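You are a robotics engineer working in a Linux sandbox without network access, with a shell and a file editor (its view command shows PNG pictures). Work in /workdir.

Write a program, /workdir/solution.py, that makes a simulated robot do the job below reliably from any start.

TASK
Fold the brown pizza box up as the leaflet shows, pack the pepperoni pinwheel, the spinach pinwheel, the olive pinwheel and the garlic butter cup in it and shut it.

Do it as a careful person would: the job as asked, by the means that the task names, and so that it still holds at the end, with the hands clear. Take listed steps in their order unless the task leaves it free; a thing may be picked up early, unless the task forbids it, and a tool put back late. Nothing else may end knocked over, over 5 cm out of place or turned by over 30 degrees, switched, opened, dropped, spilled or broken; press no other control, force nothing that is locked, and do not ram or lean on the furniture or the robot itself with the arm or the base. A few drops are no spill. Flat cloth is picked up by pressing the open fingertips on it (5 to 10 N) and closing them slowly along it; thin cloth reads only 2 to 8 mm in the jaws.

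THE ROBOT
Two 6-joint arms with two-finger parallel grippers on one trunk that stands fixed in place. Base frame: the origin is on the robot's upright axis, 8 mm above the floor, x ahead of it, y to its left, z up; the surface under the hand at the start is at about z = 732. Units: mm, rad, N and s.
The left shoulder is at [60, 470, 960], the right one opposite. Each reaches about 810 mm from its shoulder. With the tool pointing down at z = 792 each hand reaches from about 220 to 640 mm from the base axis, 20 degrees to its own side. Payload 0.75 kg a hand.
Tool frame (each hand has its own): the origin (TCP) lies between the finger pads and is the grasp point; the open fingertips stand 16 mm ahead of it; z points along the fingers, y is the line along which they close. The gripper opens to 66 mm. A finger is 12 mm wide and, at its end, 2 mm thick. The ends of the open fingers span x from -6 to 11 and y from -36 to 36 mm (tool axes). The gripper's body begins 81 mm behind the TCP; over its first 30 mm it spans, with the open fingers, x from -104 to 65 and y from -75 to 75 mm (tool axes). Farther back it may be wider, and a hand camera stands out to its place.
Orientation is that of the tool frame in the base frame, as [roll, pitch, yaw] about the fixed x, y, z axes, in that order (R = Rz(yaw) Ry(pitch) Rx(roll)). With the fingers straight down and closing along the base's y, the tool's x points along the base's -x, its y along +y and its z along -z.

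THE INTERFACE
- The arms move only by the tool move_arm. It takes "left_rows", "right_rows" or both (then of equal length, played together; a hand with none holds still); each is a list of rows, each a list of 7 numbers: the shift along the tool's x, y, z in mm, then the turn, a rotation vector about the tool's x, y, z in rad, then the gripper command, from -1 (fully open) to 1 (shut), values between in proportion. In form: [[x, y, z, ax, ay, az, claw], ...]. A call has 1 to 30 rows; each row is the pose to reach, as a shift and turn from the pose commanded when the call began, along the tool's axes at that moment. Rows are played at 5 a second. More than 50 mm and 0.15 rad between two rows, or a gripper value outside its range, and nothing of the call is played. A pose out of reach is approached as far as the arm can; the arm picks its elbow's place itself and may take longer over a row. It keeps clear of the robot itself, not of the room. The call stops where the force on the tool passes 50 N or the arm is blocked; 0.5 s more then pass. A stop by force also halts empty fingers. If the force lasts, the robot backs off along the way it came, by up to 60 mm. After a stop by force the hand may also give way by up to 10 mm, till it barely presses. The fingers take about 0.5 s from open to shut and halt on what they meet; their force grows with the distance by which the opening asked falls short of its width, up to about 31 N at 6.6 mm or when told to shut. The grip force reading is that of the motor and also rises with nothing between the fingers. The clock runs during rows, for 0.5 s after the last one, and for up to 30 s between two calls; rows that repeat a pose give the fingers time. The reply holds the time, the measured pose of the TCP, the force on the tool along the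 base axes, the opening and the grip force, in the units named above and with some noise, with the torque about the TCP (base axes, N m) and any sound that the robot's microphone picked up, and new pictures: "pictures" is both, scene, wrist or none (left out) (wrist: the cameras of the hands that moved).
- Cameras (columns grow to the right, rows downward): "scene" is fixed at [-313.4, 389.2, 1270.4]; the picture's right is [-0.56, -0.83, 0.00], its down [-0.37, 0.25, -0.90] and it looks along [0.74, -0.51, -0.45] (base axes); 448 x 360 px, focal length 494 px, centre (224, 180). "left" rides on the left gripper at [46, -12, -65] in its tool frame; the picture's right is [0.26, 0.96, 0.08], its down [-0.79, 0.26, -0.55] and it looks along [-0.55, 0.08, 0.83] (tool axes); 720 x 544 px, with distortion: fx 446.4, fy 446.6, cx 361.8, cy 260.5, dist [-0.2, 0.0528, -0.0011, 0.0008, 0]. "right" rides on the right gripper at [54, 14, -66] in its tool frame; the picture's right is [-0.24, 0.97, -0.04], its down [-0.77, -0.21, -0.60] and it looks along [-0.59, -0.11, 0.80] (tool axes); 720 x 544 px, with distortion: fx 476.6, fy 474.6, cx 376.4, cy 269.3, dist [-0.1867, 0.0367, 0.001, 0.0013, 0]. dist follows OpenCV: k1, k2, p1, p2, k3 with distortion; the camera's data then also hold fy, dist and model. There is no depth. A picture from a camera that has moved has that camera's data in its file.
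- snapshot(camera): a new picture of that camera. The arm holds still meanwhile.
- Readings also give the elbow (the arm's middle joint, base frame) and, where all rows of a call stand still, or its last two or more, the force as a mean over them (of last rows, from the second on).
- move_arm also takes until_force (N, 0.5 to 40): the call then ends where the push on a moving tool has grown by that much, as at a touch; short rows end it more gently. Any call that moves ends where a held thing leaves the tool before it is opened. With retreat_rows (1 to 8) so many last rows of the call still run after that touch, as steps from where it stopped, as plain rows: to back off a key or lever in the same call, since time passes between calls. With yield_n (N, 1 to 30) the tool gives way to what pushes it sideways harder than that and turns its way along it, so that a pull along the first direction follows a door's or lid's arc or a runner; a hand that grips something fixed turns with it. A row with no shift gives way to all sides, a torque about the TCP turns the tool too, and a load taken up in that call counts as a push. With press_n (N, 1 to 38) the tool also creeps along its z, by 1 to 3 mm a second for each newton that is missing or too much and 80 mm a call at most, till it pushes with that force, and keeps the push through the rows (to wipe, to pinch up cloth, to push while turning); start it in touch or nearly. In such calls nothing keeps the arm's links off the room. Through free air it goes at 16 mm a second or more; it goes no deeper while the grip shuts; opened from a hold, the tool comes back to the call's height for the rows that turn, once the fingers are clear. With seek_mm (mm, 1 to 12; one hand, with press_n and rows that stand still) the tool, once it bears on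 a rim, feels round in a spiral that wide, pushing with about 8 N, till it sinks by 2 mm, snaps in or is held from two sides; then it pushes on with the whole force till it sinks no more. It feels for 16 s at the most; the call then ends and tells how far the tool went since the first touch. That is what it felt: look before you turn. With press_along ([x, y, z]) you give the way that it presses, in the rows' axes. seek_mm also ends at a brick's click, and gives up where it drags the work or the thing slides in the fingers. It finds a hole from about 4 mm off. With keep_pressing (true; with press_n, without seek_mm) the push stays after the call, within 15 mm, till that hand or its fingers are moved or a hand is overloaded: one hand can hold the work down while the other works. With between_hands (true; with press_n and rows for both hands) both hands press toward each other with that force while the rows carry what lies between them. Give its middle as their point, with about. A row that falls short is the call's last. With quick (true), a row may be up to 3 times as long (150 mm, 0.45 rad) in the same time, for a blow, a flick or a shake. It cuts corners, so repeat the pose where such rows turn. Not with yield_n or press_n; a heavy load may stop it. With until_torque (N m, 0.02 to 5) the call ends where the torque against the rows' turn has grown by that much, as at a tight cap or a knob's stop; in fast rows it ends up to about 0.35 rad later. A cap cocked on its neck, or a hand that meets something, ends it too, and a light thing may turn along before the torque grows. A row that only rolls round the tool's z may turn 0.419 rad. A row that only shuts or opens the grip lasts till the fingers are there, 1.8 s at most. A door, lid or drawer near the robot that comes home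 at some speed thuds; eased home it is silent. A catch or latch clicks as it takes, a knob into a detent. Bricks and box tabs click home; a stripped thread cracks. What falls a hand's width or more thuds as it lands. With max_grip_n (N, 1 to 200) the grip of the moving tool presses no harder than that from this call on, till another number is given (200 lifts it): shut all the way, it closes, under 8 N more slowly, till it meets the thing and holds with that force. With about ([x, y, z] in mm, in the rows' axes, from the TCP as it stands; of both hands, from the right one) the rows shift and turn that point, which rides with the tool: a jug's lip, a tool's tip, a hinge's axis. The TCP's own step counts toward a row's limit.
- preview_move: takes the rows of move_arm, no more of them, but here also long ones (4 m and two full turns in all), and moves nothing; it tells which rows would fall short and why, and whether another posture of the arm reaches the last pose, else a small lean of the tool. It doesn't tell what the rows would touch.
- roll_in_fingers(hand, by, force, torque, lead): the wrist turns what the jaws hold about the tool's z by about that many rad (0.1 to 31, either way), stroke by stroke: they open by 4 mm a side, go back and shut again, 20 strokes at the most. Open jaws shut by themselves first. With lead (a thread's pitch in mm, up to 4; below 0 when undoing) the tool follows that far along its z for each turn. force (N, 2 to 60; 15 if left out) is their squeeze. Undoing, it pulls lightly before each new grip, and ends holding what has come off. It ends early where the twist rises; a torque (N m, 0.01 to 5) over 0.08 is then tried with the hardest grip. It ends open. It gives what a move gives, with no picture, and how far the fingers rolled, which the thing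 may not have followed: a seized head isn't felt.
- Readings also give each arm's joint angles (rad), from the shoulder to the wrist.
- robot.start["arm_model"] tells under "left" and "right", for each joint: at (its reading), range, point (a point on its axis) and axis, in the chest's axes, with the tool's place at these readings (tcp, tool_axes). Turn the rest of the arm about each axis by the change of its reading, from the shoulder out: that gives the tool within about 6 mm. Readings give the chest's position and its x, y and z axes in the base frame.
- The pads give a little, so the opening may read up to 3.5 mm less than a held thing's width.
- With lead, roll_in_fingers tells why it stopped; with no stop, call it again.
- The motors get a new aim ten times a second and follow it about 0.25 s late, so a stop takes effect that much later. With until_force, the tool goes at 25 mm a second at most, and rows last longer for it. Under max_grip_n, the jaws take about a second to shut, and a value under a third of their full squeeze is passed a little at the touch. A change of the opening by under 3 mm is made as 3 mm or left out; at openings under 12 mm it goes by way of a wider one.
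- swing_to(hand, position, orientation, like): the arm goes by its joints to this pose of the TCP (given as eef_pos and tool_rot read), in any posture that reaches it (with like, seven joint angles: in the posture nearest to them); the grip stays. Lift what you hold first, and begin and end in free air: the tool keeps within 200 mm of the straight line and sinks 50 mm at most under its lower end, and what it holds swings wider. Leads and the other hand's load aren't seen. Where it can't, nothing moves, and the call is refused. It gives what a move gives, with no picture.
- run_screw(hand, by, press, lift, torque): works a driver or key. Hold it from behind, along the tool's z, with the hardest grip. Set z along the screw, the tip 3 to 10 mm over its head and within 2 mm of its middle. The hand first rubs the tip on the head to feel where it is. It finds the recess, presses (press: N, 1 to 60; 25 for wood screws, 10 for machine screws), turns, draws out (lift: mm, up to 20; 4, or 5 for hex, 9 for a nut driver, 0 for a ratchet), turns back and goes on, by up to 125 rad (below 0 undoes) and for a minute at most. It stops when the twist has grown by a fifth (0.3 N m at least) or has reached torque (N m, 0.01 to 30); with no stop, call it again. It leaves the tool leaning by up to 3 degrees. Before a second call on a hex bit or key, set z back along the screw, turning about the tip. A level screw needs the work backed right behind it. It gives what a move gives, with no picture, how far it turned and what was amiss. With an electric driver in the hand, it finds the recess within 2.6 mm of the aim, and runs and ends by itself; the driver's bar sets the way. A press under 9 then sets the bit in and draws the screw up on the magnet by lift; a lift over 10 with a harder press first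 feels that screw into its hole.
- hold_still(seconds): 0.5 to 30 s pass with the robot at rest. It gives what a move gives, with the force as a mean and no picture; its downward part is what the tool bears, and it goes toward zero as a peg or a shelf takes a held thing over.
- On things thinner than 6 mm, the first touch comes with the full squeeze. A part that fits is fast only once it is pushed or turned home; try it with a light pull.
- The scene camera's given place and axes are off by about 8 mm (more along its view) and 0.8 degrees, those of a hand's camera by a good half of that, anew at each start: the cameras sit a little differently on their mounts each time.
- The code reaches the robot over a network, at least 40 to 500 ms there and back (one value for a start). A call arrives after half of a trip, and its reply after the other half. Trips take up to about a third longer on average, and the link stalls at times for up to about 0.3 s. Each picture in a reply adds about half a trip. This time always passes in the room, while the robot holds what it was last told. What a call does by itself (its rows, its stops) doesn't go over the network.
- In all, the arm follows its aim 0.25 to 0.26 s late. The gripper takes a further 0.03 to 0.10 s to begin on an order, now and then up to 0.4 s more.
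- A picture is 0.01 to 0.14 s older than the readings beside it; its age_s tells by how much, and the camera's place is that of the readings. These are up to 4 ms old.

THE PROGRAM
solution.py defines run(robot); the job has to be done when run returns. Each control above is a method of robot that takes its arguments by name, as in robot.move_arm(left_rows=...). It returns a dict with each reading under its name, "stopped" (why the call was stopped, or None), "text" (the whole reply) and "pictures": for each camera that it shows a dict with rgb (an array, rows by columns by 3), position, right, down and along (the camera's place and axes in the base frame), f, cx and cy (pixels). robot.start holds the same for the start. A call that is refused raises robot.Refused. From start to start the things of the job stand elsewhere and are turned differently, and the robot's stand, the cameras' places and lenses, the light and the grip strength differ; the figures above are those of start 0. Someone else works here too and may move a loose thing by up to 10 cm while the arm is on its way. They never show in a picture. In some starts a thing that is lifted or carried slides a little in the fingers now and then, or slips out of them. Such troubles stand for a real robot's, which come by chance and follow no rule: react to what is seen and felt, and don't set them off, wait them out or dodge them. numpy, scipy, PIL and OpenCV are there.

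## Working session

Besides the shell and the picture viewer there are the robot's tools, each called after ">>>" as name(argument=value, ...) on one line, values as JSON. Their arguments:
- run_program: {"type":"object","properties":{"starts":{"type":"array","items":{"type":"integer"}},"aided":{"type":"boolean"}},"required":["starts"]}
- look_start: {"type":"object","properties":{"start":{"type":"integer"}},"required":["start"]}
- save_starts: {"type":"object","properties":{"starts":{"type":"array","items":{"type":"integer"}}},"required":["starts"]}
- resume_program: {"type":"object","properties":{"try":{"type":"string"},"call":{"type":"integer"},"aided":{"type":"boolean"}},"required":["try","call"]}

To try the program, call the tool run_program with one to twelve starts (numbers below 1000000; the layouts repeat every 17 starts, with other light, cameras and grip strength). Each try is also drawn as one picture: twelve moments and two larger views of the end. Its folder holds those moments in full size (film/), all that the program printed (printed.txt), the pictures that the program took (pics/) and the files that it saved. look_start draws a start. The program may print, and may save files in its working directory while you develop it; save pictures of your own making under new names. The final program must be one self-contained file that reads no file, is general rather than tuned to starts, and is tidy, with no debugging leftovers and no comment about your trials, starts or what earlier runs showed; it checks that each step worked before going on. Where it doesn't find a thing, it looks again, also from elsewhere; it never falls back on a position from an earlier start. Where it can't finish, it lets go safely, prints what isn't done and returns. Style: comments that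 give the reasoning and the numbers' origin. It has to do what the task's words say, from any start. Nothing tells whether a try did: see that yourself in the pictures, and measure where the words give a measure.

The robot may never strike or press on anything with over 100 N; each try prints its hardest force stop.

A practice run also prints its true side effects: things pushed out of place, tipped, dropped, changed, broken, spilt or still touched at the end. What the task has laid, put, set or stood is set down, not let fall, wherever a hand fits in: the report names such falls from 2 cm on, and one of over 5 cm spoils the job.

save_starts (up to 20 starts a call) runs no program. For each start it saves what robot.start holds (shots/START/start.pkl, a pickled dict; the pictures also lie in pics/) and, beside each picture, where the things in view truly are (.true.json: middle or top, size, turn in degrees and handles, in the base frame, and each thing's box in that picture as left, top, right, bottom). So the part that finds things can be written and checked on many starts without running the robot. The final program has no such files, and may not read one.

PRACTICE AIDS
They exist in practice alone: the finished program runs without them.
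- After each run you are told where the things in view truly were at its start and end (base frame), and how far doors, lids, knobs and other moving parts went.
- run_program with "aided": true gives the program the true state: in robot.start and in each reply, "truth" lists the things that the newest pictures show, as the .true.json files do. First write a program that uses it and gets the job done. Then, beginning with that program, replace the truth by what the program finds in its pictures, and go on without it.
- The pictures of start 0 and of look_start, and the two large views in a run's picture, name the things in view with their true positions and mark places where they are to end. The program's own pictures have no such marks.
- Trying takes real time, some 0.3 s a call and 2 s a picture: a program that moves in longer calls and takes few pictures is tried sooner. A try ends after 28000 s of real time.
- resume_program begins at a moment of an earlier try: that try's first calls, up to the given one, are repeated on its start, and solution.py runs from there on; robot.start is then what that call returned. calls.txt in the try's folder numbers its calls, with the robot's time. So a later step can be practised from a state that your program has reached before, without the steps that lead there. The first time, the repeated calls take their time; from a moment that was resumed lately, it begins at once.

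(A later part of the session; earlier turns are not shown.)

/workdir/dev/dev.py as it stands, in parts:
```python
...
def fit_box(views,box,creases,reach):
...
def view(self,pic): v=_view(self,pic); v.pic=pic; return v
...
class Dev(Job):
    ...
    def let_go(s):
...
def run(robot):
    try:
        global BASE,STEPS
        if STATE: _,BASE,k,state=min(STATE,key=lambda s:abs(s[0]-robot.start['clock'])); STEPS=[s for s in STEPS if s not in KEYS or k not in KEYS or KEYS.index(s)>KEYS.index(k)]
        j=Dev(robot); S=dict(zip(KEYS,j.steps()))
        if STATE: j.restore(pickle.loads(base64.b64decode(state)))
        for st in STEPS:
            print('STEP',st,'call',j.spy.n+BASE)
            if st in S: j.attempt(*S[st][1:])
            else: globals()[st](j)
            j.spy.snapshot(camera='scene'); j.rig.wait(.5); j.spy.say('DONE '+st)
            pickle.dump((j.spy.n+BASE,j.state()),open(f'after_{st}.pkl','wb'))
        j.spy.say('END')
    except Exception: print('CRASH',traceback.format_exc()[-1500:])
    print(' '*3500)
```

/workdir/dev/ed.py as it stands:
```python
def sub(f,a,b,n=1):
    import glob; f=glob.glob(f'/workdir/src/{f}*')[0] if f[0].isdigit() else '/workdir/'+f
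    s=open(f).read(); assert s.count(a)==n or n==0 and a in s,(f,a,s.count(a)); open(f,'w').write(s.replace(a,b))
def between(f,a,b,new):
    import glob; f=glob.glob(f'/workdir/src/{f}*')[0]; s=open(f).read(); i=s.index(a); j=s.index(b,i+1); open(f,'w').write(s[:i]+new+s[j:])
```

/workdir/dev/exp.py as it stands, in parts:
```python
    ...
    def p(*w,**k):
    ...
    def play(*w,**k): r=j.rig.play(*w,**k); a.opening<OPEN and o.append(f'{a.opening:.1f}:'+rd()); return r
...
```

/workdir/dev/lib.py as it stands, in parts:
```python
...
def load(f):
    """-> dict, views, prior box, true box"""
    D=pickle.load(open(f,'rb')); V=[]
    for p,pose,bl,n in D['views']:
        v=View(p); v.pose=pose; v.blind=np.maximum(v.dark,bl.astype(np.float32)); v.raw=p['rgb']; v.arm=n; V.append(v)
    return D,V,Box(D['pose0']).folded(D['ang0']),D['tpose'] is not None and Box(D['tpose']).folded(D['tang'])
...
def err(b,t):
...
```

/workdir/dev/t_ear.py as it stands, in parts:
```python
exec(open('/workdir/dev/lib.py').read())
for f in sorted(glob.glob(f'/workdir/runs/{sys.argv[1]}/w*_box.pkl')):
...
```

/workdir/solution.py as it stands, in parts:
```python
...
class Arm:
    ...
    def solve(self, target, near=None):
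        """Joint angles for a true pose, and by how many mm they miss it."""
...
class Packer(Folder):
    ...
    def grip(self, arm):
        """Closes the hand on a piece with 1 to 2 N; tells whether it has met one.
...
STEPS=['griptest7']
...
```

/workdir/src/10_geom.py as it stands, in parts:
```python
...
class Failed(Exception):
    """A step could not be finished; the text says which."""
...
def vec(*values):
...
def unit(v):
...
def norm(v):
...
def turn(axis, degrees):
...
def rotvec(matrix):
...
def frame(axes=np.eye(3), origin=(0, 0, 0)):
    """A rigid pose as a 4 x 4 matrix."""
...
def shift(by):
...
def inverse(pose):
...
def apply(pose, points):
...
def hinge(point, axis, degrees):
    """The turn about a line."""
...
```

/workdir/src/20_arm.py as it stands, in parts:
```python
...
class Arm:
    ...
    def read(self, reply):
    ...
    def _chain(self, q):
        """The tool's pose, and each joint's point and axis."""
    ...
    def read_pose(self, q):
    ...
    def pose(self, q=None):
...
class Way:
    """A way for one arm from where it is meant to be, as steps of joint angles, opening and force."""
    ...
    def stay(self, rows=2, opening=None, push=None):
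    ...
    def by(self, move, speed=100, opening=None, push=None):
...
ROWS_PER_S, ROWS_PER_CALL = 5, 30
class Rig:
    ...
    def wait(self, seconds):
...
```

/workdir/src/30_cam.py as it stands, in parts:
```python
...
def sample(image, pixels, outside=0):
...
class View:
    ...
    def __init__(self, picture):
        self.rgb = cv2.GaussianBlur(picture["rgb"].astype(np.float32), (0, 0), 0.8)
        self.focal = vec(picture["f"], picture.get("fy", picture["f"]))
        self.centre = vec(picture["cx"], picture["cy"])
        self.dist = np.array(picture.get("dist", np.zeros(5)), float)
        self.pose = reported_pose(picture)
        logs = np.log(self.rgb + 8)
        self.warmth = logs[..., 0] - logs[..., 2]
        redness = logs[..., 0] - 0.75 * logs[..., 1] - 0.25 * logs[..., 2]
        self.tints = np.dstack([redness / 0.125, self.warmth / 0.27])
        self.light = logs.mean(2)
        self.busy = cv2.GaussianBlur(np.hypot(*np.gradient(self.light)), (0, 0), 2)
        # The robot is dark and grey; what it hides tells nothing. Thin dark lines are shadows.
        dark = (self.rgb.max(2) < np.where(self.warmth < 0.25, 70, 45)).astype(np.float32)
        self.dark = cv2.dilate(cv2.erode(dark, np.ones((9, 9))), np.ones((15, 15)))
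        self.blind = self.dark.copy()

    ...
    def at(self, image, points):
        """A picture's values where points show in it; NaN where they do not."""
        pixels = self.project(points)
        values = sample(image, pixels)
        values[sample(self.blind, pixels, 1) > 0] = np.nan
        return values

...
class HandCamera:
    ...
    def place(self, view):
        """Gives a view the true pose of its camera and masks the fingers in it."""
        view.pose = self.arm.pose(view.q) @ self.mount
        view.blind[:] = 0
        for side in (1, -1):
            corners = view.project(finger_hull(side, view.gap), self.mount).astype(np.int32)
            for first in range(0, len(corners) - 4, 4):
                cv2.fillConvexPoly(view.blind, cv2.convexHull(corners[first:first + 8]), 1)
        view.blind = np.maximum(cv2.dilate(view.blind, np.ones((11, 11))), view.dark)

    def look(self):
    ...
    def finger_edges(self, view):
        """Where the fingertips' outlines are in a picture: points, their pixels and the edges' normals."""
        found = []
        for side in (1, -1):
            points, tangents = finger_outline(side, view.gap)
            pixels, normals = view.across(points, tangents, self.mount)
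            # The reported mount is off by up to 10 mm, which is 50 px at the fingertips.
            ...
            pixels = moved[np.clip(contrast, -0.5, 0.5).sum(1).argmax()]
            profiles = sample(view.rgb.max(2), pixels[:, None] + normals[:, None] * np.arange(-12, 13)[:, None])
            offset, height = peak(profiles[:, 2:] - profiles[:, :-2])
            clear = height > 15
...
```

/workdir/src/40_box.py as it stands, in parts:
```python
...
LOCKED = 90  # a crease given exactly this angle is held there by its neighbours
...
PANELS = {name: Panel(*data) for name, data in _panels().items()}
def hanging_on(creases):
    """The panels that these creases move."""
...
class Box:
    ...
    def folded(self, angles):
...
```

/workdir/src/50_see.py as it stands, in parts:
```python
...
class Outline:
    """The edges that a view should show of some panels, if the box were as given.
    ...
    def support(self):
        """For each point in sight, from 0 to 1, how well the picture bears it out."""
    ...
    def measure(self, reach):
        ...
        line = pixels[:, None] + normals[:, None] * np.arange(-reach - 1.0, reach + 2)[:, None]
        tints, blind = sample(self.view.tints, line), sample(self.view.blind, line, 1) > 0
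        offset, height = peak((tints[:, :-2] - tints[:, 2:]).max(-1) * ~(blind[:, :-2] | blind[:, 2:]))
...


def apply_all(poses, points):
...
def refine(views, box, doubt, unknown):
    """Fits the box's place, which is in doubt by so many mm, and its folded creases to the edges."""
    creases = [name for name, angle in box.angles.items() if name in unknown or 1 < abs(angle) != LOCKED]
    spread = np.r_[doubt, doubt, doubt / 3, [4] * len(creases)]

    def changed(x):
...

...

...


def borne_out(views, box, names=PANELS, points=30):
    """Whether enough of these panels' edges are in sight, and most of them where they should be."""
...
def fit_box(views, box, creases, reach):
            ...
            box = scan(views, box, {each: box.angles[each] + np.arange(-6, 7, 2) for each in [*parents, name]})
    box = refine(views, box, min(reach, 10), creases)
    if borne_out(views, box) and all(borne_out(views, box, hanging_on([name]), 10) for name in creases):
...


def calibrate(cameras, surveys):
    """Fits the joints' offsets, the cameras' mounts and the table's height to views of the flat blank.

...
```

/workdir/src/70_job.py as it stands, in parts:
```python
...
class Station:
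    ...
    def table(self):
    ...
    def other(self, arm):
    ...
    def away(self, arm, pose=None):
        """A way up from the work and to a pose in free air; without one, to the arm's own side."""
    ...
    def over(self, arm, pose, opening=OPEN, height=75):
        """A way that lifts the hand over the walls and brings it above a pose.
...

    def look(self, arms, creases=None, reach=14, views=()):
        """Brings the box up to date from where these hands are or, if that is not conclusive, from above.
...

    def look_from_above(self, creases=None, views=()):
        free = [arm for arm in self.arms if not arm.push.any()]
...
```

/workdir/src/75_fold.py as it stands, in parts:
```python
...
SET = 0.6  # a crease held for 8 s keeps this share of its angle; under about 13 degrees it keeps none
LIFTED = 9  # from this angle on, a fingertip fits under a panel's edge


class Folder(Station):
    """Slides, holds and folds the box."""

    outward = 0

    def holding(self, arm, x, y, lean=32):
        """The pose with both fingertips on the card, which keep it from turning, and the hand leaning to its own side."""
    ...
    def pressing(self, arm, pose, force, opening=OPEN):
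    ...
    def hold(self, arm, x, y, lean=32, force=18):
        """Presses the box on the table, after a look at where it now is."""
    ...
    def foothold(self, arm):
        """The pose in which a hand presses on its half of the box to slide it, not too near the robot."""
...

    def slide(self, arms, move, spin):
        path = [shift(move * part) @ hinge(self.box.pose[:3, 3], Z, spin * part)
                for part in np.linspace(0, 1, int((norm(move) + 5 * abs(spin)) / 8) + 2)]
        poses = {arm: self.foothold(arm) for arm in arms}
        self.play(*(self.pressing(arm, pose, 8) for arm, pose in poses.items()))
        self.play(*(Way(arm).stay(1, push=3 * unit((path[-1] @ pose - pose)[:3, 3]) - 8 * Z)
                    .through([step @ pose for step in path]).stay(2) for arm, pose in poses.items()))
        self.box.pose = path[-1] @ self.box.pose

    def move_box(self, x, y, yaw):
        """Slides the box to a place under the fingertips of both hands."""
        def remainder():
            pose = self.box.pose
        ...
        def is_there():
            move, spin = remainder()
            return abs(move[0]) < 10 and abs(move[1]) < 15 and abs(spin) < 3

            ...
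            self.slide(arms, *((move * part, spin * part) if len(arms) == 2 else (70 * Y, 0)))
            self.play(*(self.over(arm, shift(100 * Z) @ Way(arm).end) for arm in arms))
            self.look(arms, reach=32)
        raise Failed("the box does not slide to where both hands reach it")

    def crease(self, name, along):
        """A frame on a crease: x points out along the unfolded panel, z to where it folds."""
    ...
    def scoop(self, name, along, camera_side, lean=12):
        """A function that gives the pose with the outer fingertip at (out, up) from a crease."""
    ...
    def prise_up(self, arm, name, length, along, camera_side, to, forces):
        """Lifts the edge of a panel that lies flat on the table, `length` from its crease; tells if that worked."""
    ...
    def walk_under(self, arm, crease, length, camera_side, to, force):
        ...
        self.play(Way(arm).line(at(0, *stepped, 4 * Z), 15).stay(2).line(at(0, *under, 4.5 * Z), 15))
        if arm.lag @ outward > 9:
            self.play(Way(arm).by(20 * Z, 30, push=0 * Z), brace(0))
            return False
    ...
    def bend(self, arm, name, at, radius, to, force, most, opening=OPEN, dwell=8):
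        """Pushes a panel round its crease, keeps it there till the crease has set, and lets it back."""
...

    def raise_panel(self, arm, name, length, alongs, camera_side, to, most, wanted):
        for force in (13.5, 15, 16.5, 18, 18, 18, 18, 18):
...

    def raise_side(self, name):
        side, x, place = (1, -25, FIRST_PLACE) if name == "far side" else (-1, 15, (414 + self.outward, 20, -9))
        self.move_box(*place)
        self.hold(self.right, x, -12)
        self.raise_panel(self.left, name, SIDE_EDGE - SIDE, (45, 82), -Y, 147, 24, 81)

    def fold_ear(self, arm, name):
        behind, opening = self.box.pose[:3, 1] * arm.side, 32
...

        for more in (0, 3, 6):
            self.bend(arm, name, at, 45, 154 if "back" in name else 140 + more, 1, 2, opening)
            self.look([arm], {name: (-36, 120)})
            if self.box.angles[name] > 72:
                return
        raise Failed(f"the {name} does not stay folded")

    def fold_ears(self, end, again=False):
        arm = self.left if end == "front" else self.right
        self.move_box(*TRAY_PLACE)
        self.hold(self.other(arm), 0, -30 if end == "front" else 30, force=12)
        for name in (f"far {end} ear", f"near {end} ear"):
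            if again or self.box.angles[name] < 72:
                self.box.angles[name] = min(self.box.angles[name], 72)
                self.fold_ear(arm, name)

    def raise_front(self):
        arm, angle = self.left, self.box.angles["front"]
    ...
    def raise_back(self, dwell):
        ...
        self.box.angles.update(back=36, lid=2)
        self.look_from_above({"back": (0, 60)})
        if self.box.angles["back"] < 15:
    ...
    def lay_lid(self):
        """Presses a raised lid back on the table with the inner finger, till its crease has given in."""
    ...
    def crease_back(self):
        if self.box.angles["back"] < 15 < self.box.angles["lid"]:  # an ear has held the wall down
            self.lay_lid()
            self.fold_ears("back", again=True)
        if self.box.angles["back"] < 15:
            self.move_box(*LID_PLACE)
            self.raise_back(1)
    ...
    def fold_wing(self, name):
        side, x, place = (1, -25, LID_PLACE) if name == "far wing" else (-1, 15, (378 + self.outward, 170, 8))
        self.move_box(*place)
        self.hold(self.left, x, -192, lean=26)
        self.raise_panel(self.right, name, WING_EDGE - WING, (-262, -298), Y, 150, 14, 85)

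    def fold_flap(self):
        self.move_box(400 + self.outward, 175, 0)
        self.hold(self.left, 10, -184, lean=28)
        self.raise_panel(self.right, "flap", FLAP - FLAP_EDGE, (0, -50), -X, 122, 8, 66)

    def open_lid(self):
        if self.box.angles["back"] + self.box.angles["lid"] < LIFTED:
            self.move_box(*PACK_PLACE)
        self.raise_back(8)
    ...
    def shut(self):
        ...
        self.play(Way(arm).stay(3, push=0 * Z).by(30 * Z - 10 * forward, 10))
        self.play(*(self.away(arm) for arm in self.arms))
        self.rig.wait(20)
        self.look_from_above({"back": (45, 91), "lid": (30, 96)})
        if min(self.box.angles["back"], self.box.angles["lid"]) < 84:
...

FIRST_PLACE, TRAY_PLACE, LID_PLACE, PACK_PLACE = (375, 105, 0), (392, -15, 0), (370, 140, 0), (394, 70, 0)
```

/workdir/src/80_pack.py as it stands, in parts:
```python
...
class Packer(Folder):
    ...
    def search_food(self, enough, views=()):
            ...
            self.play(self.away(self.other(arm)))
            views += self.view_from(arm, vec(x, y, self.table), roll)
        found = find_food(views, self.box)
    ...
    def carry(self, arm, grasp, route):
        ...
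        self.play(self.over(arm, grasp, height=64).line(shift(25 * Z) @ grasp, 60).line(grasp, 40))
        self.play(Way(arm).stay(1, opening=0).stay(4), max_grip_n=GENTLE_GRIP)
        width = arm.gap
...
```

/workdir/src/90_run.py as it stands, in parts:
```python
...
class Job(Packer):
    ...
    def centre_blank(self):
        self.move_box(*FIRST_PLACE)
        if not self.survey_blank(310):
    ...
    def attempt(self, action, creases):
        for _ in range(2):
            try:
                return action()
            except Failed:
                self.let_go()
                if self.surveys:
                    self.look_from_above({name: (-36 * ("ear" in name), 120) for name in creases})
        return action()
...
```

```bash
cd /workdir
python3 - <<'E'
exec(open('/workdir/dev/ed.py').read())
# slimmer views
sub('30','''        self.rgb = cv2.GaussianBlur(picture["rgb"].astype(np.float32), (0, 0), 0.8)
''','')
sub('30','''        logs = np.log(self.rgb + 8)
''','''        rgb = cv2.GaussianBlur(picture["rgb"].astype(np.float32), (0, 0), 0.8)
        logs = np.log(rgb + 8)
        self.bright = rgb.max(2)
''')
sub('30','''(self.rgb.max(2) < np.where(self.warmth < 0.25, 70, 45)).astype(np.float32)''','''np.uint8(255) * (self.bright < np.where(self.warmth < 0.25, 70, 45))''')
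sub('30','view.rgb.max(2)','view.bright')
sub('30','sample(self.blind, pixels, 1)','sample(self.blind, pixels, 255)')
sub('30','corners[first:first + 8]), 1)','corners[first:first + 8]), 255)')
sub('50','sample(self.view.blind, line, 1)','sample(self.view.blind, line, 255)')
sub('dev/lib.py','bl.astype(np.float32)','bl*np.uint8(255)')
# fits
sub('50','''    creases = [name for name, angle in box.angles.items() if name in unknown or 1 < abs(angle) != LOCKED]
''','''    creases = [name for name, angle in box.angles.items()
               if (name in unknown or 1 < abs(angle) != LOCKED) and not name.endswith("ear")]
''')
between('50','    box = refine(views, box, min(reach, 10), creases)','def calibrate','''    fitted = refine(views, box, np.clip(reach, 3, 10), creases)
    if not borne_out(views, fitted) or not all(borne_out(views, fitted, hanging_on([name]), 10) for name in creases):
        return None
    # Close views show too little of the other panels to overrule what is known of them.
    return fitted if reach else fitted.folded({name: box.angles[name] for name in PANELS.keys() - creases})


''')
sub('90','("ear" in name)','name.endswith("ear")')
between('70','    def look(self, arms','    def look_from_above','''    def look(self, arms, creases=None, views=()):
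        """Checks from where these hands are that the box is about as thought; if it is not, looks from above.

        `creases` gives the range of each crease whose angle is not known.
        """
        views = [*views, *(self.cameras[arm].look() for arm in arms)]
        box = fit_box(views, self.box, creases or {}, 0)
        if box is None:
            held = any(arm.push.any() for arm in self.arms)
            self.look_from_above(creases, views if held else [])
        else:
            self.box = box

''')
E
cat > dev/t_near.py <<'E'
"""refits near looks with reach 0 and undrifted priors"""
exec(open('/workdir/dev/lib.py').read()); import collections,re
R=collections.defaultdict(list)
for d in sorted(glob.glob(f'/workdir/runs/{sys.argv[1]}')):
  who={int(m[1]):m[2] for m in re.finditer(r'\[(\d+)[^\]]*\] L (?:FAIL )?([a-z_]+)',open(d+'/printed.txt').read())}
  for f in sorted(glob.glob(d+'/w*_box.pkl')):
    w=who.get(int(f[-12:-8]))
    if w not in('hold','prise_up','raise_panel','fold_ear','raise_front'): continue
    D,V,b0,t=load(f)
    if norm(err(b0,t)[:2])>9 or b0.angles['far side']==90!=b0.angles['top']: continue
    for k in b0.angles:
        if k not in D['creases'] and b0.angles[k]>45 and b0.angles[k]!=90: b0.angles[k]=t.angles[k]+(2 if k.endswith('ear') else 1)+.01
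    if w=='fold_ear' and b0.angles['top']<45: b0.angles[PANELS[list(D['creases'])[0]].parent]=78
    b=fit_box(V,b0,D['creases'],0); tag=f[-17:-8]
    if b is None: s=np.concatenate([Outline(v,t).support() for v in V]); print(tag,w,'FAIL n',len(s),s.mean().round(2),list(D['creases']),err(b0,t)); continue
    e=err(b,t); R[w].append((norm(e[:2]),abs(e[2]),norm(err(b0,t)[:2])))
    da={k:(round(b.angles[k]),round(t.angles[k])) for k in D['creases'] if abs(b.angles[k]-t.angles[k])>4}
    if da: print(tag,w,da)
for w,v in R.items(): print(w,len(v),*np.percentile(v,[50,90,100],axis=0).T)
E
python3 dev/t_near.py '05[89]*'
```

```text
120/w0184 hold FAIL n 25 1.0 [] [ 0.  -0.2  0. ]
120/w0219 raise_panel {'far side': (90, 84)}
121/w0232 raise_panel FAIL n 115 0.89 ['near side'] [-4.7 -0.4  0.8]
121/w0247 hold FAIL n 27 0.9 [] [ 1.3 -0.9  0.2]
121/w0520 raise_panel FAIL n 25 0.97 ['flap'] [2.9 1.1 0. ]
122/w0207 hold FAIL n 7 0.92 [] [ 1.6 -0.3 -0. ]
122/w0265 hold FAIL n 11 0.79 [] [ 1.2 -0.2  0.1]
122/w0316 fold_ear FAIL n 20 0.95 ['far back ear'] [2.5 0.6 0. ]
122/w0575 raise_panel FAIL n 25 0.81 ['flap'] [ 0.4 -1.8  0.3]
126/w0520 raise_panel {'near wing': (94, 84)}
126/w0555 raise_panel {'flap': (20, 25)}
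131/w0190 raise_panel {'far side': (89, 84)}
132/w0154 hold FAIL n 65 0.57 [] [-0.1 -0.2 -0.1]
132/w0189 raise_panel FAIL n 147 0.63 ['far side'] [ 4.7 -4.5 -1.3]
132/w0248 hold FAIL n 22 0.77 [] [ 2.3 -1.   0.3]
119/w0414 raise_panel {'far wing': (88, 83)}
123/w0208 raise_panel FAIL n 139 0.91 ['near side'] [-0.3 -0.1  0.2]
123/w0283 hold FAIL n 30 0.55 [] [ 0.9 -0.7 -0.1]
123/w0427 fold_ear FAIL n 44 0.97 ['far back ear'] [-1.4 -3.9 -0.3]
123/w0516 fold_ear FAIL n 43 0.98 ['far back ear'] [-0.8 -3.9 -0.2]
127/w0179 hold FAIL n 26 1.0 [] [ 0.  -0.1  0.1]
127/w0211 raise_panel FAIL n 141 0.86 ['far side'] [ 3.  -3.5 -0.1]
127/w0251 raise_panel FAIL n 112 0.81 ['near side'] [-0.3 -3.   0.3]
129/w0477 raise_panel FAIL n 26 0.84 ['flap'] [ 1.1 -2.4  0. ]
130/w0207 raise_panel FAIL n 173 0.9 ['near side'] [-0.7 -1.   0.5]
130/w0524 raise_panel FAIL n 26 0.84 ['flap'] [ 0.2 -6.   0.1]
134/w1224 prise_up FAIL n 47 0.87 [] [ 4.2 -3.  -0.1]
134/w1234 prise_up FAIL n 47 0.82 [] [-1.5 -1.6  1.1]
134/w1244 prise_up FAIL n 46 0.83 [] [-2.7 -2.5  1.6]
134/w1280 prise_up FAIL n 46 0.83 [] [ 4.  -3.  -0.3]
134/w1376 prise_up FAIL n 46 0.82 [] [ 4.  -3.1 -0. ]
135/w0214 raise_panel FAIL n 61 0.69 ['near side'] [-1.1 -0.7  0.6]
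135/w0232 raise_panel FAIL n 134 0.79 ['near side'] [-0.2 -0.3  0.2]
prise_up 106 [2.5 4.4 8. ] [0.1 0.3 1. ] [1.9 4.3 8.1]
raise_panel 110 [ 2.3  4.2 12.1] [0.2 0.4 1.7] [2.7 4.5 8.8]
hold 119 [1.9 4.  7.8] [0.1 0.5 1.6] [1.6 2.4 5.8]
fold_ear 39 [0.8 2.1 4. ] [0.2 0.5 0.6] [1.3 2.2 3.5]
raise_front 10 [1.9 4.1 4.9] [0.2 0.4 0.8] [1.7 2.4 2.5]
```

```bash
cd /workdir && python3 - <<'E'
exec(open('/workdir/dev/ed.py').read())
sub('50','and not name.endswith("ear")]','and not (name.endswith("ear") and angle > 45)]')
sub('50','return fitted if reach else','return fitted if reach > 3 else')
sub('70','creases or {}, 0)','creases or {}, 3 if creases else 0)')
sub('dev/t_near.py',"D['creases'],0)","D['creases'],3 if D['creases'] else 0)")
E
python3 dev/t_near.py '05[89]*' | grep -v "hold FAIL\|134/w1"
```

```text
121/w0520 raise_panel FAIL n 25 0.97 ['flap'] [2.9 1.1 0. ]
122/w0316 fold_ear FAIL n 20 0.95 ['far back ear'] [2.5 0.6 0. ]
122/w0575 raise_panel FAIL n 25 0.81 ['flap'] [ 0.4 -1.8  0.3]
126/w0473 raise_panel {'far wing': (86, 90)}
131/w0190 raise_panel {'far side': (89, 84)}
123/w0277 fold_ear FAIL n 52 0.99 ['near back ear'] [-0.1 -2.1  0. ]
123/w0427 fold_ear FAIL n 44 0.97 ['far back ear'] [-1.4 -3.9 -0.3]
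127/w0251 raise_panel FAIL n 112 0.81 ['near side'] [-0.3 -3.   0.3]
129/w0247 fold_ear {'far front ear': (93, 81)}
129/w0477 raise_panel FAIL n 26 0.84 ['flap'] [ 1.1 -2.4  0. ]
130/w0524 raise_panel FAIL n 26 0.84 ['flap'] [ 0.2 -6.   0.1]
135/w0214 raise_panel FAIL n 61 0.69 ['near side'] [-1.1 -0.7  0.6]
135/w0232 raise_panel FAIL n 134 0.79 ['near side'] [-0.2 -0.3  0.2]
prise_up 106 [2.5 4.4 8. ] [0.1 0.3 1. ] [1.9 4.3 8.1]
raise_panel 115 [ 2.3  4.  12.9] [0.2 0.3 1.8] [2.7 4.7 8.8]
hold 119 [1.9 4.  7.8] [0.1 0.5 1.6] [1.6 2.4 5.8]
fold_ear 39 [0.9 2.1 4.1] [0.2 0.5 0.7] [1.3 2.4 4. ]
raise_front 10 [1.9 4.2 5.1] [0.2 0.5 0.8] [1.7 2.4 2.5]
```

```bash
cd /workdir && python3 - <<'E'
exec(open('/workdir/dev/ed.py').read())
sub('75','''    def slide(self, arms, move, spin):
        path = [shift(move * part) @ hinge(self.box.pose[:3, 3], Z, spin * part)
                for part in np.linspace(0, 1, int((norm(move) + 5 * abs(spin)) / 8) + 2)]
        poses = {arm: self.foothold(arm) for arm in arms}
        self.play(*(self.pressing(arm, pose, 8) for arm, pose in poses.items()))
        self.play(*(Way(arm).stay(1, push=3 * unit((path[-1] @ pose - pose)[:3, 3]) - 8 * Z)
''','''    def slide(self, arms, move, spin, speed=40, force=8):
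        path = [shift(move * part) @ hinge(self.box.pose[:3, 3], Z, spin * part)
                for part in np.linspace(0, 1, int((norm(move) + 5 * abs(spin)) * ROWS_PER_S / speed) + 2)]
        poses = {arm: self.foothold(arm) for arm in arms}
        self.play(*(self.pressing(arm, pose, force) for arm, pose in poses.items()))
        self.play(*(Way(arm).stay(1, push=force * (0.4 * unit((path[-1] @ pose - pose)[:3, 3]) - Z))
''')
sub('75','''            self.play(*(self.over(arm, shift(100 * Z) @ Way(arm).end) for arm in arms))
            self.look(arms, reach=32)
''','''            self.play(*(self.away(arm) for arm in arms))
            self.look_from_above()
''')
sub('75','''        if arm.lag @ outward > 9:
''','''        if arm.lag @ outward > 9 and self.box.angles["flap"] < 45:  # it cannot slip over a folded flap
''')
between('75','    def raise_panel(','    def raise_side(','''    def raise_panel(self, arm, name, length, alongs, camera_side, to, most, goal):
        bends = 0
        for force in (13.5, 15, 16.5, 18, 18, 18, 18, 18, 18):
            short = goal - self.box.angles[name]
            if short < 2 + bends:
                return
            outward, views = self.crease(name, 0)[:3, 0], []
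            if self.box.angles[name] < LIFTED:
                self.box.angles[name] = 0
                self.prise_up(arm, name, length, alongs[0], camera_side, 50, [force])
                self.rig.wait(3)
                self.play(Way(arm).by(26 * outward, 30, push=0 * Z))
            else:
                to, bends = min(to + (bends > 0) * min(short / SET, 8), 164), bends + 1
                self.bend(arm, name, self.scoop(name, alongs[1], camera_side), length - 11, to, 4, most, dwell=13)
                views.append(self.cameras[arm].look())
                self.play(Way(arm).by(30 * Z - 45 * outward + 25 * arm.side * Y).stay(1))
                self.box.angles.update(dict.fromkeys(hanging_on([name])[1:], -7))
            self.look([arm], {name: (0, 120)}, views=views)
        raise Failed(f"the {name} does not stand up")

''')
sub('75','-Y, 147, 24, 81)','-Y, 147, 24, 83)')
sub('75','Y, 150, 14, 85)','Y, 152, 14, 88)')
sub('75','-X, 122, 8, 66)','-X, 122, 8, 69)')
between('75','        for more in (0, 3, 6):','    def raise_front(','''        for more in (0, 3, 6):
            if self.box.angles[name] > least - more / 2:
                return
            self.bend(arm, name, at, 45, to + more, 1, 2, opening)
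            self.box.angles[PANELS[name].parent] = 78  # the side gives way a little
            self.look([arm], {name: (-36, 120)})
        if self.box.angles[name] < least - 4:
            raise Failed(f"the {name} does not stay folded")

    def fold_ears(self, end):
        arm, place, to, least = (self.left, FRONT_PLACE, 140, 75) if end == "front" else (self.right, TRAY_PLACE, 159, 89)
        self.move_box(*place)
        self.hold(self.other(arm), 0, -30 * arm.side, force=12)
        for name in (f"far {end} ear", f"near {end} ear"):
            self.fold_ear(arm, name, to, least)

''')
sub('75','def fold_ear(self, arm, name):','def fold_ear(self, arm, name, to, least):')
sub('75','''        if self.box.angles["back"] < 15 < self.box.angles["lid"]:  # an ear has held the wall down
            self.lay_lid()
            self.fold_ears("back", again=True)
''','')
sub('75','self.look_from_above({"back": (0, 60)})','self.look_from_above({"back": (0, 60), "lid": (0, 60)})')
sub('75','FIRST_PLACE, TRAY_PLACE, LID_PLACE, PACK_PLACE = (375, 105, 0), (392, -15, 0), (370, 140, 0), (394, 70, 0)','FIRST_PLACE, TRAY_PLACE, LID_PLACE, PACK_PLACE = (375, 105, 0), (392, -25, 0), (370, 140, 0), (394, 70, 0)\nFRONT_PLACE = (392, 10, 0)')
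sub('90','''        self.play(*(self.away(arm) for arm in self.arms))

    def steps''','''        for _, views in self.surveys:
            views.clear()  # they take much memory
        self.play(*(self.away(arm) for arm in self.arms))

    def steps''')
sub('mock',"    def grip(s,arm): return True","""    def move_box(s,x,y,yaw):
        super().move_box(x,y,yaw); o=eval(os.environ.get('OFF','0,0,0'))
        if any(o): s.box.pose=frame(turn(Z,yaw+o[2]),(x+o[0],y+o[1],s.box.pose[2,3]))""")
E
cat >> dev/exp.py <<'E'
def slidetest(j):
    j.move_box0=None
    for speed,force in ((40,8),(12,8),(4,8),(12,4),(12,16),(100,8),(4,16),(12,2)):
        for arm in (j.right,j.left): j.play(j.over(arm,j.foothold(arm),height=100))
        j.spy.snapshot(camera='scene'); j.box.pose=j.E@j.spy.tb.pose; p=j.spy.tb.pose[:3,3]
        j.slide(j.arms,vec(10,40,0),0,speed,force)
        j.spy.snapshot(camera='scene'); print('SLIDE',speed,force,j.spy.tb.pose[:3,3]-p)
E
./mk centre-open >/dev/null; for o in 0,0,0 10,15,3 10,-15,-3 10,15,-3 10,-15,3; do echo "== $o"; OFF=$o CMD=18 ./mock 2>&1 | grep -B1 -E "FAILED|Error|elbow" | cut -c1-170 | uniq | head -8; done
```

```text
== 0,0,0
== 10,15,3
   lay_lid:1335 crease_back:1342 {'box': 1.37} r:flap fwing 
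   slide:1039 move_box:1063 {'box': 10.84} r:lid   FAILED the right hand cannot reach [ 493. -104.  854.] [('<lambda>', 1628), ('fold_wing', 1348), ('raise_panel', 1163),
== 10,-15,-3
   bend:1147 raise_panel:1168 {'hands': 21.53} 
   bend:1151 raise_panel:1168 {'hands': 21.53} fears   FAILED the left hand cannot reach [508. 130. 768.] [('<lambda>', 1623), ('fold_ears', 1204), ('fold_ear', 1193), ('
== 10,15,-3
   bend:1143 right_sides:1228 {'hands': 22.67} l:fS r:fBE r:nBE 
   bend:1147 right_sides:1228 {'hands': 22.67} l:fS r:fBE r:nBE   FAILED the left hand cannot reach [493.  62. 785.] [('roll_over', 1240), ('right_sides', 1228), ('bend',
== 10,-15,3
   bend:1151 fold_ear:1193 {'hands': 22.02, 'cmd': 16.58} l:fFE l:nFE front 
   raise_front:1217 <module>:66 {'box': 7.19} l:far tab l:front l:inner l:top r:fBE r:nBE roll   FAILED the left hand cannot reach [476.  41. 885.] [('roll_over', 1240), 
```

```bash
cd /workdir && cat > win <<'E'
#!/usr/bin/env python3
"""./win : for each step, the worst reach / bench / leaflet margins (mm) over move_box's tolerance, and the best place"""
import sys
src=open('/workdir/mock').read(); exec(src[:src.index('for st in STEPS:')])
REC=[]; _line=Way.line
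def line(w,pose,*a,**k):
    fs=[f.function for f in inspect.stack(0)[1:7]]
    if 'move_box' not in fs and 'view_from' not in fs and not('away' in fs and pose[2,3]>905): REC.append((w.arm,inverse(j.box.pose)@pose,next(f for f in fs if f not in('over','by','pressing','<genexpr>'))))
    return _line(w,pose,*a,**k)
Way.line=line
def mp(*ways,**k):
    for w in ways: st=w.steps[-1]; a=w.arm; a.q=a.aim=st[:6]; a.opening=a.gap=st[6]; a.push=st[7:]
    j.rig.reply=dict(j.rig.reply,clock=j.rig.reply['clock']+99); j.rig.heard+='click'*(k.get('max_grip_n')==9)
j.play=j.rig.play=mp
a=j.left; J=a._chain(vec(.7,.4,.3,0,1,0))[1]; R=norm(J[4]-J[1]); W=apply(inverse(a.read_pose(vec(.7,.4,.3,0,1,0))),J[4]); C=np.vstack(cloud(66))[::3]
def margins(rec,x,y,yaw,tol=(8,12,3)):
    m=[(999,'')]*3
    for sx,sy,sw,z in itertools.product((-1,1),(-1,1),(-1,1),(731,752)):
        B=frame(turn(Z,yaw+sw*tol[2]),(x+sx*tol[0],y+sy*tol[1],z))
        for arm in j.arms:
            r=[q for q in rec if q[0] is arm]
            if not r: continue
            P=B@np.array([q[1] for q in r]); A=apply_all(P,C)
            v=(R-norm(apply_all(P,W[None])[:,0]-arm.points[1]),np.maximum(A[...,0]-175,A[...,2]-850).min(1),np.maximum((515+2*j.outward+.72*(A[...,2]-z)-A[...,0])*.8,A[...,1]).min(1))
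            m=[min(o,(int(u.min()),arm.name[0]+':'+r[u.argmin()][2])) for o,u in zip(m,v)]
    return m
for st in STEPS:
    REC.clear(); S[st][1](); p=j.box.pose; pl=(*p[:2,3].round(),round(np.degrees(rotvec(p[:3,:3])[2])))
    if not REC or st=='centre': continue
    rec=REC[:]; best=max(((min(m[0] for m in margins(rec,pl[0]+dx,pl[1]+dy,pl[2])),-abs(dy),pl[0]+dx,pl[1]+dy) for dx in range(-20,21,10) for dy in range(-40,41,20)))
    print(st,*pl,margins(rec,*pl),'best',best[0],*best[2:],flush=True)
E
chmod +x win; python3 - <<'E'
exec(open('/workdir/dev/ed.py').read())
sub('75','(self.right, TRAY_PLACE, 159, 89)','(self.right, (395, -50, 0), 159, 89)')
sub('75','FRONT_PLACE = (392, 10, 0)','FRONT_PLACE = (395, 50, 0)')
sub('75','(392, -25, 0)','(378, -10, 0)')
E
./mk centre-open,shut >/dev/null; time ./win
```

```text
fside 375.0 105.0 0 [(14, 'l:prise_up'), (86, 'r:hold'), (69, 'l:prise_up')] best 41 355.0 125.0
nside 414.0 20.0 -9 [(83, 'r:hold'), (14, 'l:raise_panel'), (37, 'r:hold')] best 24 424.0 20.0
fears 395.0 50.0 0 [(31, 'l:bend'), (6, 'l:bend'), (61, 'r:hold')] best 26 415.0 90.0
bears 395.0 -50.0 0 [(29, 'r:bend'), (4, 'r:bend'), (-18, 'r:bend')] best -10 385.0 -50.0
front 378.0 -10.0 0 [(105, 'l:walk_under'), (99, 'l:prise_up'), (75, 'r:hold')] best 85 358.0 -10.0
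roll 378.0 -10.0 0 [(2, 'l:right_sides'), (0, 'r:lock_tabs'), (33, 'l:bend')] best 0 378.0 -10.0
back 371.0 128.0 0 [(16, 'r:raise_back'), (94, 'r:prise_up'), (23, 'r:walk_under')] best 39 351.0 108.0
fwing 371.0 128.0 0 [(9, 'r:prise_up'), (79, 'l:hold'), (-15, 'r:walk_under')] best 0 351.0 128.0
nwing 378.0 170.0 8 [(63, 'l:hold'), (7, 'r:raise_panel'), (36, 'l:hold')] best 20 398.0 170.0
flap 400.0 175.0 0 [(72, 'l:hold'), (84, 'r:bend'), (0, 'r:walk_under')] best 16 380.0 175.0
open 394.0 70.0 0 [(45, 'r:raise_back'), (97, 'r:prise_up'), (7, 'r:walk_under')] best 23 374.0 70.0
shut 394.0 70.0 0 [(62, 'r:shut'), (103, 'l:shut'), (71, 'r:shut')] best 87 374.0 50.0
real	0m5.649s
user	0m5.749s
sys	0m0.062s
```

```bash
cd /workdir && python3 - <<'E'
exec(open('/workdir/dev/ed.py').read())
sub('win',"margins(rec,pl[0]+dx,pl[1]+dy,pl[2])),-abs(dy),pl[0]+dx,pl[1]+dy) for dx in range(-20,21,10) for dy in range(-40,41,20)))","margins(rec,pl[0]+dx,pl[1]+dy,pl[2]+dw))-abs(dw)/3-abs(dy)/15-abs(dx)/10,-abs(dy),pl[0]+dx,pl[1]+dy,pl[2]+dw) for dx in range(-15,16,5) for dy in range(-30,31,10) for dw in(-5,0,5)))")
sub('win',"515+2*j.outward","530+2*j.outward")
sub('win',"'best',best[0],*best[2:]","'best',*best[2:],[m[0] for m in margins(rec,*best[2:])]")
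sub('mock',"if any(o): ","")
E
./win; python3 - <<'E'
import json,glob
for L in range(17):
    T={t['name']:t for f in glob.glob(f'/workdir/shots/{L}/pics/*.true.json') for t in json.load(open(f))['things']}
    l=[t for k,t in T.items() if 'leaflet' in k]
    print(L,[round(v) for v in T['brown pizza box']['centre']],*[([round(v) for v in t['centre']],t.get('yaw')) for t in l],end='; ')
print(l)
E
```

```text
fside 375.0 105.0 0 [(14, 'l:prise_up'), (86, 'r:hold'), (77, 'l:walk_under')] best 360.0 115.0 5 [42, 78, 92]
nside 414.0 20.0 -9 [(83, 'r:hold'), (14, 'l:raise_panel'), (49, 'r:hold')] best 429.0 20.0 -14 [80, 33, 39]
fears 395.0 50.0 0 [(31, 'l:bend'), (6, 'l:bend'), (73, 'r:hold')] best 410.0 60.0 0 [22, 21, 61]
bears 395.0 -50.0 0 [(29, 'r:bend'), (4, 'r:bend'), (-6, 'r:bend')] best 390.0 -50.0 0 [33, 0, -2]
front 378.0 -10.0 0 [(105, 'l:walk_under'), (99, 'l:prise_up'), (87, 'r:hold')] best 368.0 -10.0 0 [113, 92, 95]
roll 378.0 -10.0 0 [(2, 'l:right_sides'), (0, 'r:lock_tabs'), (38, 'l:bend')] best 378.0 -10.0 0 [2, 0, 38]
back 370.0 140.0 0 [(8, 'r:raise_back'), (94, 'r:prise_up'), (36, 'r:walk_under')] best 355.0 110.0 -5 [47, 53, 73]
fwing 370.0 140.0 0 [(3, 'r:prise_up'), (78, 'l:hold'), (-2, 'r:walk_under')] best 355.0 140.0 -5 [40, 49, 28]
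nwing 378.0 170.0 8 [(63, 'l:hold'), (7, 'r:raise_panel'), (48, 'l:hold')] best 383.0 170.0 13 [57, 34, 32]
flap 400.0 175.0 0 [(72, 'l:hold'), (84, 'r:bend'), (12, 'r:walk_under')] best 390.0 175.0 -5 [83, 42, 45]
open 394.0 70.0 0 [(45, 'r:raise_back'), (97, 'r:prise_up'), (19, 'r:walk_under')] best 379.0 70.0 -5 [63, 61, 53]
shut 394.0 70.0 0 [(62, 'r:shut'), (103, 'l:shut'), (83, 'r:shut')] best 384.0 40.0 0 [92, 94, 91]
0 [339, -142, 733] ([743, -100, 864], -84.0); 1 [345, -270, 751]; 2 [401, -199, 733]; 3 [360, -194, 741] ([648, -302, 872], -87.0); 4 [421, -136, 745]; 5 [326, -90, 751]; 6 [312, -145, 750]; 7 [450, -235, 743]; 8 [376, -156, 745]; 9 [334, -162, 737]; 10 [384, -146, 743]; 11 [291, -163, 732] ([611, -264, 863], -87.0); 12 [317, -238, 732]; 13 [363, -160, 741]; 14 [431, -347, 746]; 15 [348, -289, 734] ([734, -409, 866], -107.0); 16 [320, -168, 750]; []
```

```bash
cd /workdir && python3 - <<'E'
exec(open('/workdir/dev/ed.py').read())
s=open('src/75_fold.py').read(); s=s[:s.index('FIRST_PLACE, TRAY_PLACE, LID_PLACE, PACK_PLACE =')]; open('src/75_fold.py','w').write(s)
sub('75','''a panel's edge

''','''a panel's edge
# Where the box is slid to for each fold (x, y, yaw): the middle of the room that is left between the
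# arms' reach, the robot's own bench and the leaflet at the back of the table.
PLACES = {"far side": (365, 105, 3), "near side": (420, 20, -10), "front ears": (408, 58, 0),
          "back ears": (395, -50, 0), "front": (378, -10, 0), "far wing": (368, 135, -3),
          "near wing": (383, 170, 11), "flap": (394, 175, -3), "lid": (388, 70, -3)}

''')
sub('75','''    outward = 0
''','''    outward = 0
    leeway = 1
''')
sub('75','''    def move_box(self, x, y, yaw):
        """Slides the box to a place under the fingertips of both hands."""
''','''    def move_box(self, place):
        """Slides the box to a place under the fingertips of both hands."""
        x, y, yaw = PLACES[place] + self.outward * X * (place in ("near side", "near wing", "flap"))

''')
sub('75','return abs(move[0]) < 10 and abs(move[1]) < 15 and abs(spin) < 3','return np.all(np.abs([*move[:2], spin]) < self.leeway * vec(9, 13, 3))')
sub('75','''        side, x, place = (1, -25, FIRST_PLACE) if name == "far side" else (-1, 15, (414 + self.outward, 20, -9))
        self.move_box(*place)
        self.hold(self.right, x, -12)
''','''        self.move_box(name)
        self.hold(self.right, -25 if name == "far side" else 15, -12)
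''')
sub('75','''        arm, place, to, least = (self.left, FRONT_PLACE, 140, 75) if end == "front" else (self.right, (395, -50, 0), 159, 89)
        self.move_box(*place)
''','''        arm, to, least = (self.left, 140, 75) if end == "front" else (self.right, 159, 89)
        self.move_box(end + " ears")
''')
sub('75','self.move_box(*TRAY_PLACE)','self.move_box("front")')
sub('75','self.move_box(*LID_PLACE)','self.move_box("far wing")')
sub('75','''        side, x, place = (1, -25, LID_PLACE) if name == "far wing" else (-1, 15, (378 + self.outward, 170, 8))
        self.move_box(*place)
        self.hold(self.left, x, -192, lean=26)
''','''        self.move_box(name)
        self.hold(self.left, -25 if name == "far wing" else 15, -192, lean=26)
''')
sub('75','self.move_box(400 + self.outward, 175, 0)','self.move_box("flap")')
sub('75','self.move_box(*PACK_PLACE)','self.move_box("lid")')
sub('90','self.move_box(*FIRST_PLACE)','self.move_box("far side")')
sub('90','''        for _ in range(2):
            try:
                return action()
            except Failed:
                self.let_go()
''','''        self.leeway = 1
        for _ in range(2):
            try:
                return action()
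            except Failed:
                self.let_go()
                self.leeway = 0.6
''')
sub('mock','''    def move_box(s,x,y,yaw):
        super().move_box(x,y,yaw);''','''    def move_box(s,p):
        x,y,yaw=PLACES[p]+s.outward*X*(p in ("near side", "near wing", "flap"))
        super().move_box(p);''')
E
./mk centre-open,shut >/dev/null; ./win | cut -c1-110;  for o in 9,13,3 9,-13,-3 -9,13,-3 -9,-13,3; do for w in 0 38; do echo "== $o $w"; OFF=$o CMD=14 ./mock $w 2>&1 | grep -E "FAILED|Error|cmd" | cut -c1-200 | uniq | head -5; done; done
```

```text
fside 365.0 105.0 3 [(28, 'l:prise_up'), (81, 'r:hold'), (84, 'l:walk_under')] best 350.0 105.0 8 [52, 70, 96]
nside 420.0 20.0 -10 [(80, 'r:hold'), (21, 'l:raise_panel'), (45, 'r:hold')] best 430.0 20.0 -15 [80, 36, 38]
fears 408.0 58.0 0 [(23, 'l:bend'), (19, 'l:bend'), (62, 'r:hold')] best 418.0 88.0 0 [28, 29, 54]
bears 395.0 -50.0 0 [(29, 'r:bend'), (4, 'r:bend'), (-6, 'r:bend')] best 390.0 -50.0 0 [33, 0, -2]
front 378.0 -10.0 0 [(105, 'l:walk_under'), (99, 'l:prise_up'), (87, 'r:hold')] best 368.0 -10.0 0 [113, 92, 9
roll 378.0 -10.0 0 [(2, 'l:right_sides'), (0, 'r:lock_tabs'), (38, 'l:bend')] best 378.0 -10.0 0 [2, 0, 38]
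back 368.0 135.0 -3 [(17, 'r:raise_back'), (80, 'r:raise_back'), (53, 'r:walk_under')] best 353.0 105.0 -3 [49
fwing 368.0 135.0 -3 [(23, 'r:prise_up'), (67, 'l:hold'), (10, 'r:walk_under')] best 353.0 135.0 -8 [60, 38, 4
nwing 383.0 170.0 11 [(58, 'l:hold'), (24, 'r:raise_panel'), (37, 'l:hold')] best 368.0 170.0 16 [65, 36, 37]
flap 394.0 175.0 -3 [(79, 'l:hold'), (59, 'r:bend'), (32, 'r:walk_under')] best 379.0 175.0 -3 [89, 44, 44]
open 388.0 70.0 -3 [(54, 'r:raise_back'), (97, 'r:prise_up'), (37, 'r:walk_under')] best 383.0 70.0 -8 [66, 68
shut 388.0 70.0 -3 [(71, 'r:shut'), (95, 'r:shut'), (94, 'r:shut')] best 388.0 40.0 -3 [94, 95, 94]
== 9,13,3 0
== 9,13,3 38
== 9,-13,-3 0
== 9,-13,-3 38
== -9,13,-3 0
Still running in the background as job /tmp/bash_jobs.1000/3e6784503d9b (pid 17710).
```

```bash
cd /workdir && tail -n +13 /tmp/bash_jobs.1000/3e6784503d9b/stdout; ./mk slidetest 059_125 clear 059_134 clear -n
```

```text
== 9,13,3 0
== 9,13,3 38
== 9,-13,-3 0
== 9,-13,-3 38
== -9,13,-3 0
   bend:1159 fold_ear:1200 {'hands': 22.02} l:fFE l:nFE   FAILED the right hand cannot reach [ 278. -172.  766.] [('<lambda>', 1627), ('fold_ears', 1211), ('fold_ear', 1200), ('bend', 1148), ('line', 
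== -9,13,-3 38
   bend:1159 fold_ear:1200 {'hands': 22.02} l:fFE l:nFE   FAILED the right hand cannot reach [ 278. -172.  766.] [('<lambda>', 1627), ('fold_ears', 1211), ('fold_ear', 1200), ('bend', 1148), ('line', 
== -9,-13,3 0
== -9,-13,3 38
resume runs/059_start125 83
resume runs/059_start134 86
```

```bash
cd /workdir && cat >> win <<'E'
    o=[]
    for sx,sy,sw in itertools.product((-1,1),repeat=3):
        B=frame(turn(Z,pl[2]+sw*3),(pl[0]+sx*9,pl[1]+sy*13,740)); Q={}
        for arm,P,f in rec:
            q,m=arm.solve(B@P,Q.get(arm))
            if m>1: q,m=arm.solve(B@P)
            Q[arm]=q; g=np.minimum(q-arm.limits[:,0],arm.limits[:,1]-q); g[2]=9; o.append((round(float(g.min()),2),int(g.argmin()),arm.name[0]+':'+f,sx,sy,sw))
    print('    joint',min(o))
E
sed -i 's/; best=max(/; best=(0,0,*pl) if "-b" not in sys.argv else max(/' win; cp solution.py /tmp/sol_slide.py; ./mk centre-open,shut >/dev/null; ./win | cut -c1-70 | paste - - ; cp /tmp/sol_slide.py solution.py
```

```text
fside 365.0 105.0 3 [(28, 'l:prise_up'), (81, 'r:hold'), (84, 'l:walk_	    joint (0.12, 1, 'l:walk_under', 1, -1, -1)
nside 420.0 20.0 -10 [(80, 'r:hold'), (21, 'l:raise_panel'), (45, 'r:h	    joint (0.04, 5, 'l:walk_under', -1, -1, 1)
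fears 408.0 58.0 0 [(23, 'l:bend'), (19, 'l:bend'), (62, 'r:hold')] be	    joint (0.06, 5, 'l:bend', -1, -1, 1)
bears 395.0 -50.0 0 [(29, 'r:bend'), (4, 'r:bend'), (-6, 'r:bend')] be	    joint (0.0, 5, 'r:bend', -1, -1, -1)
front 378.0 -10.0 0 [(105, 'l:walk_under'), (99, 'l:prise_up'), (87, '	    joint (0.34, 1, 'l:walk_under', 1, -1, -1)
roll 378.0 -10.0 0 [(2, 'l:right_sides'), (0, 'r:lock_tabs'), (38, 'l:	    joint (0.0, 1, 'r:lock_tabs', -1, 1, -1)
back 368.0 135.0 -3 [(17, 'r:raise_back'), (80, 'r:raise_back'), (53, 	    joint (0.32, 1, 'r:raise_back', 1, 1, 1)
fwing 368.0 135.0 -3 [(23, 'r:prise_up'), (67, 'l:hold'), (10, 'r:walk	    joint (0.09, 1, 'r:walk_under', 1, 1, 1)
nwing 383.0 170.0 11 [(58, 'l:hold'), (24, 'r:raise_panel'), (37, 'l:h	    joint (0.09, 5, 'r:walk_under', -1, 1, -1)
flap 394.0 175.0 -3 [(79, 'l:hold'), (59, 'r:bend'), (32, 'r:walk_unde	    joint (0.23, 1, 'l:hold', 1, -1, 1)
open 388.0 70.0 -3 [(54, 'r:raise_back'), (97, 'r:prise_up'), (37, 'r:	    joint (0.39, 1, 'l:hold', 1, -1, -1)
shut 388.0 70.0 -3 [(71, 'r:shut'), (95, 'r:shut'), (94, 'r:shut')] be	    joint (0.3, 1, 'r:shut', 1, 1, 1)
```

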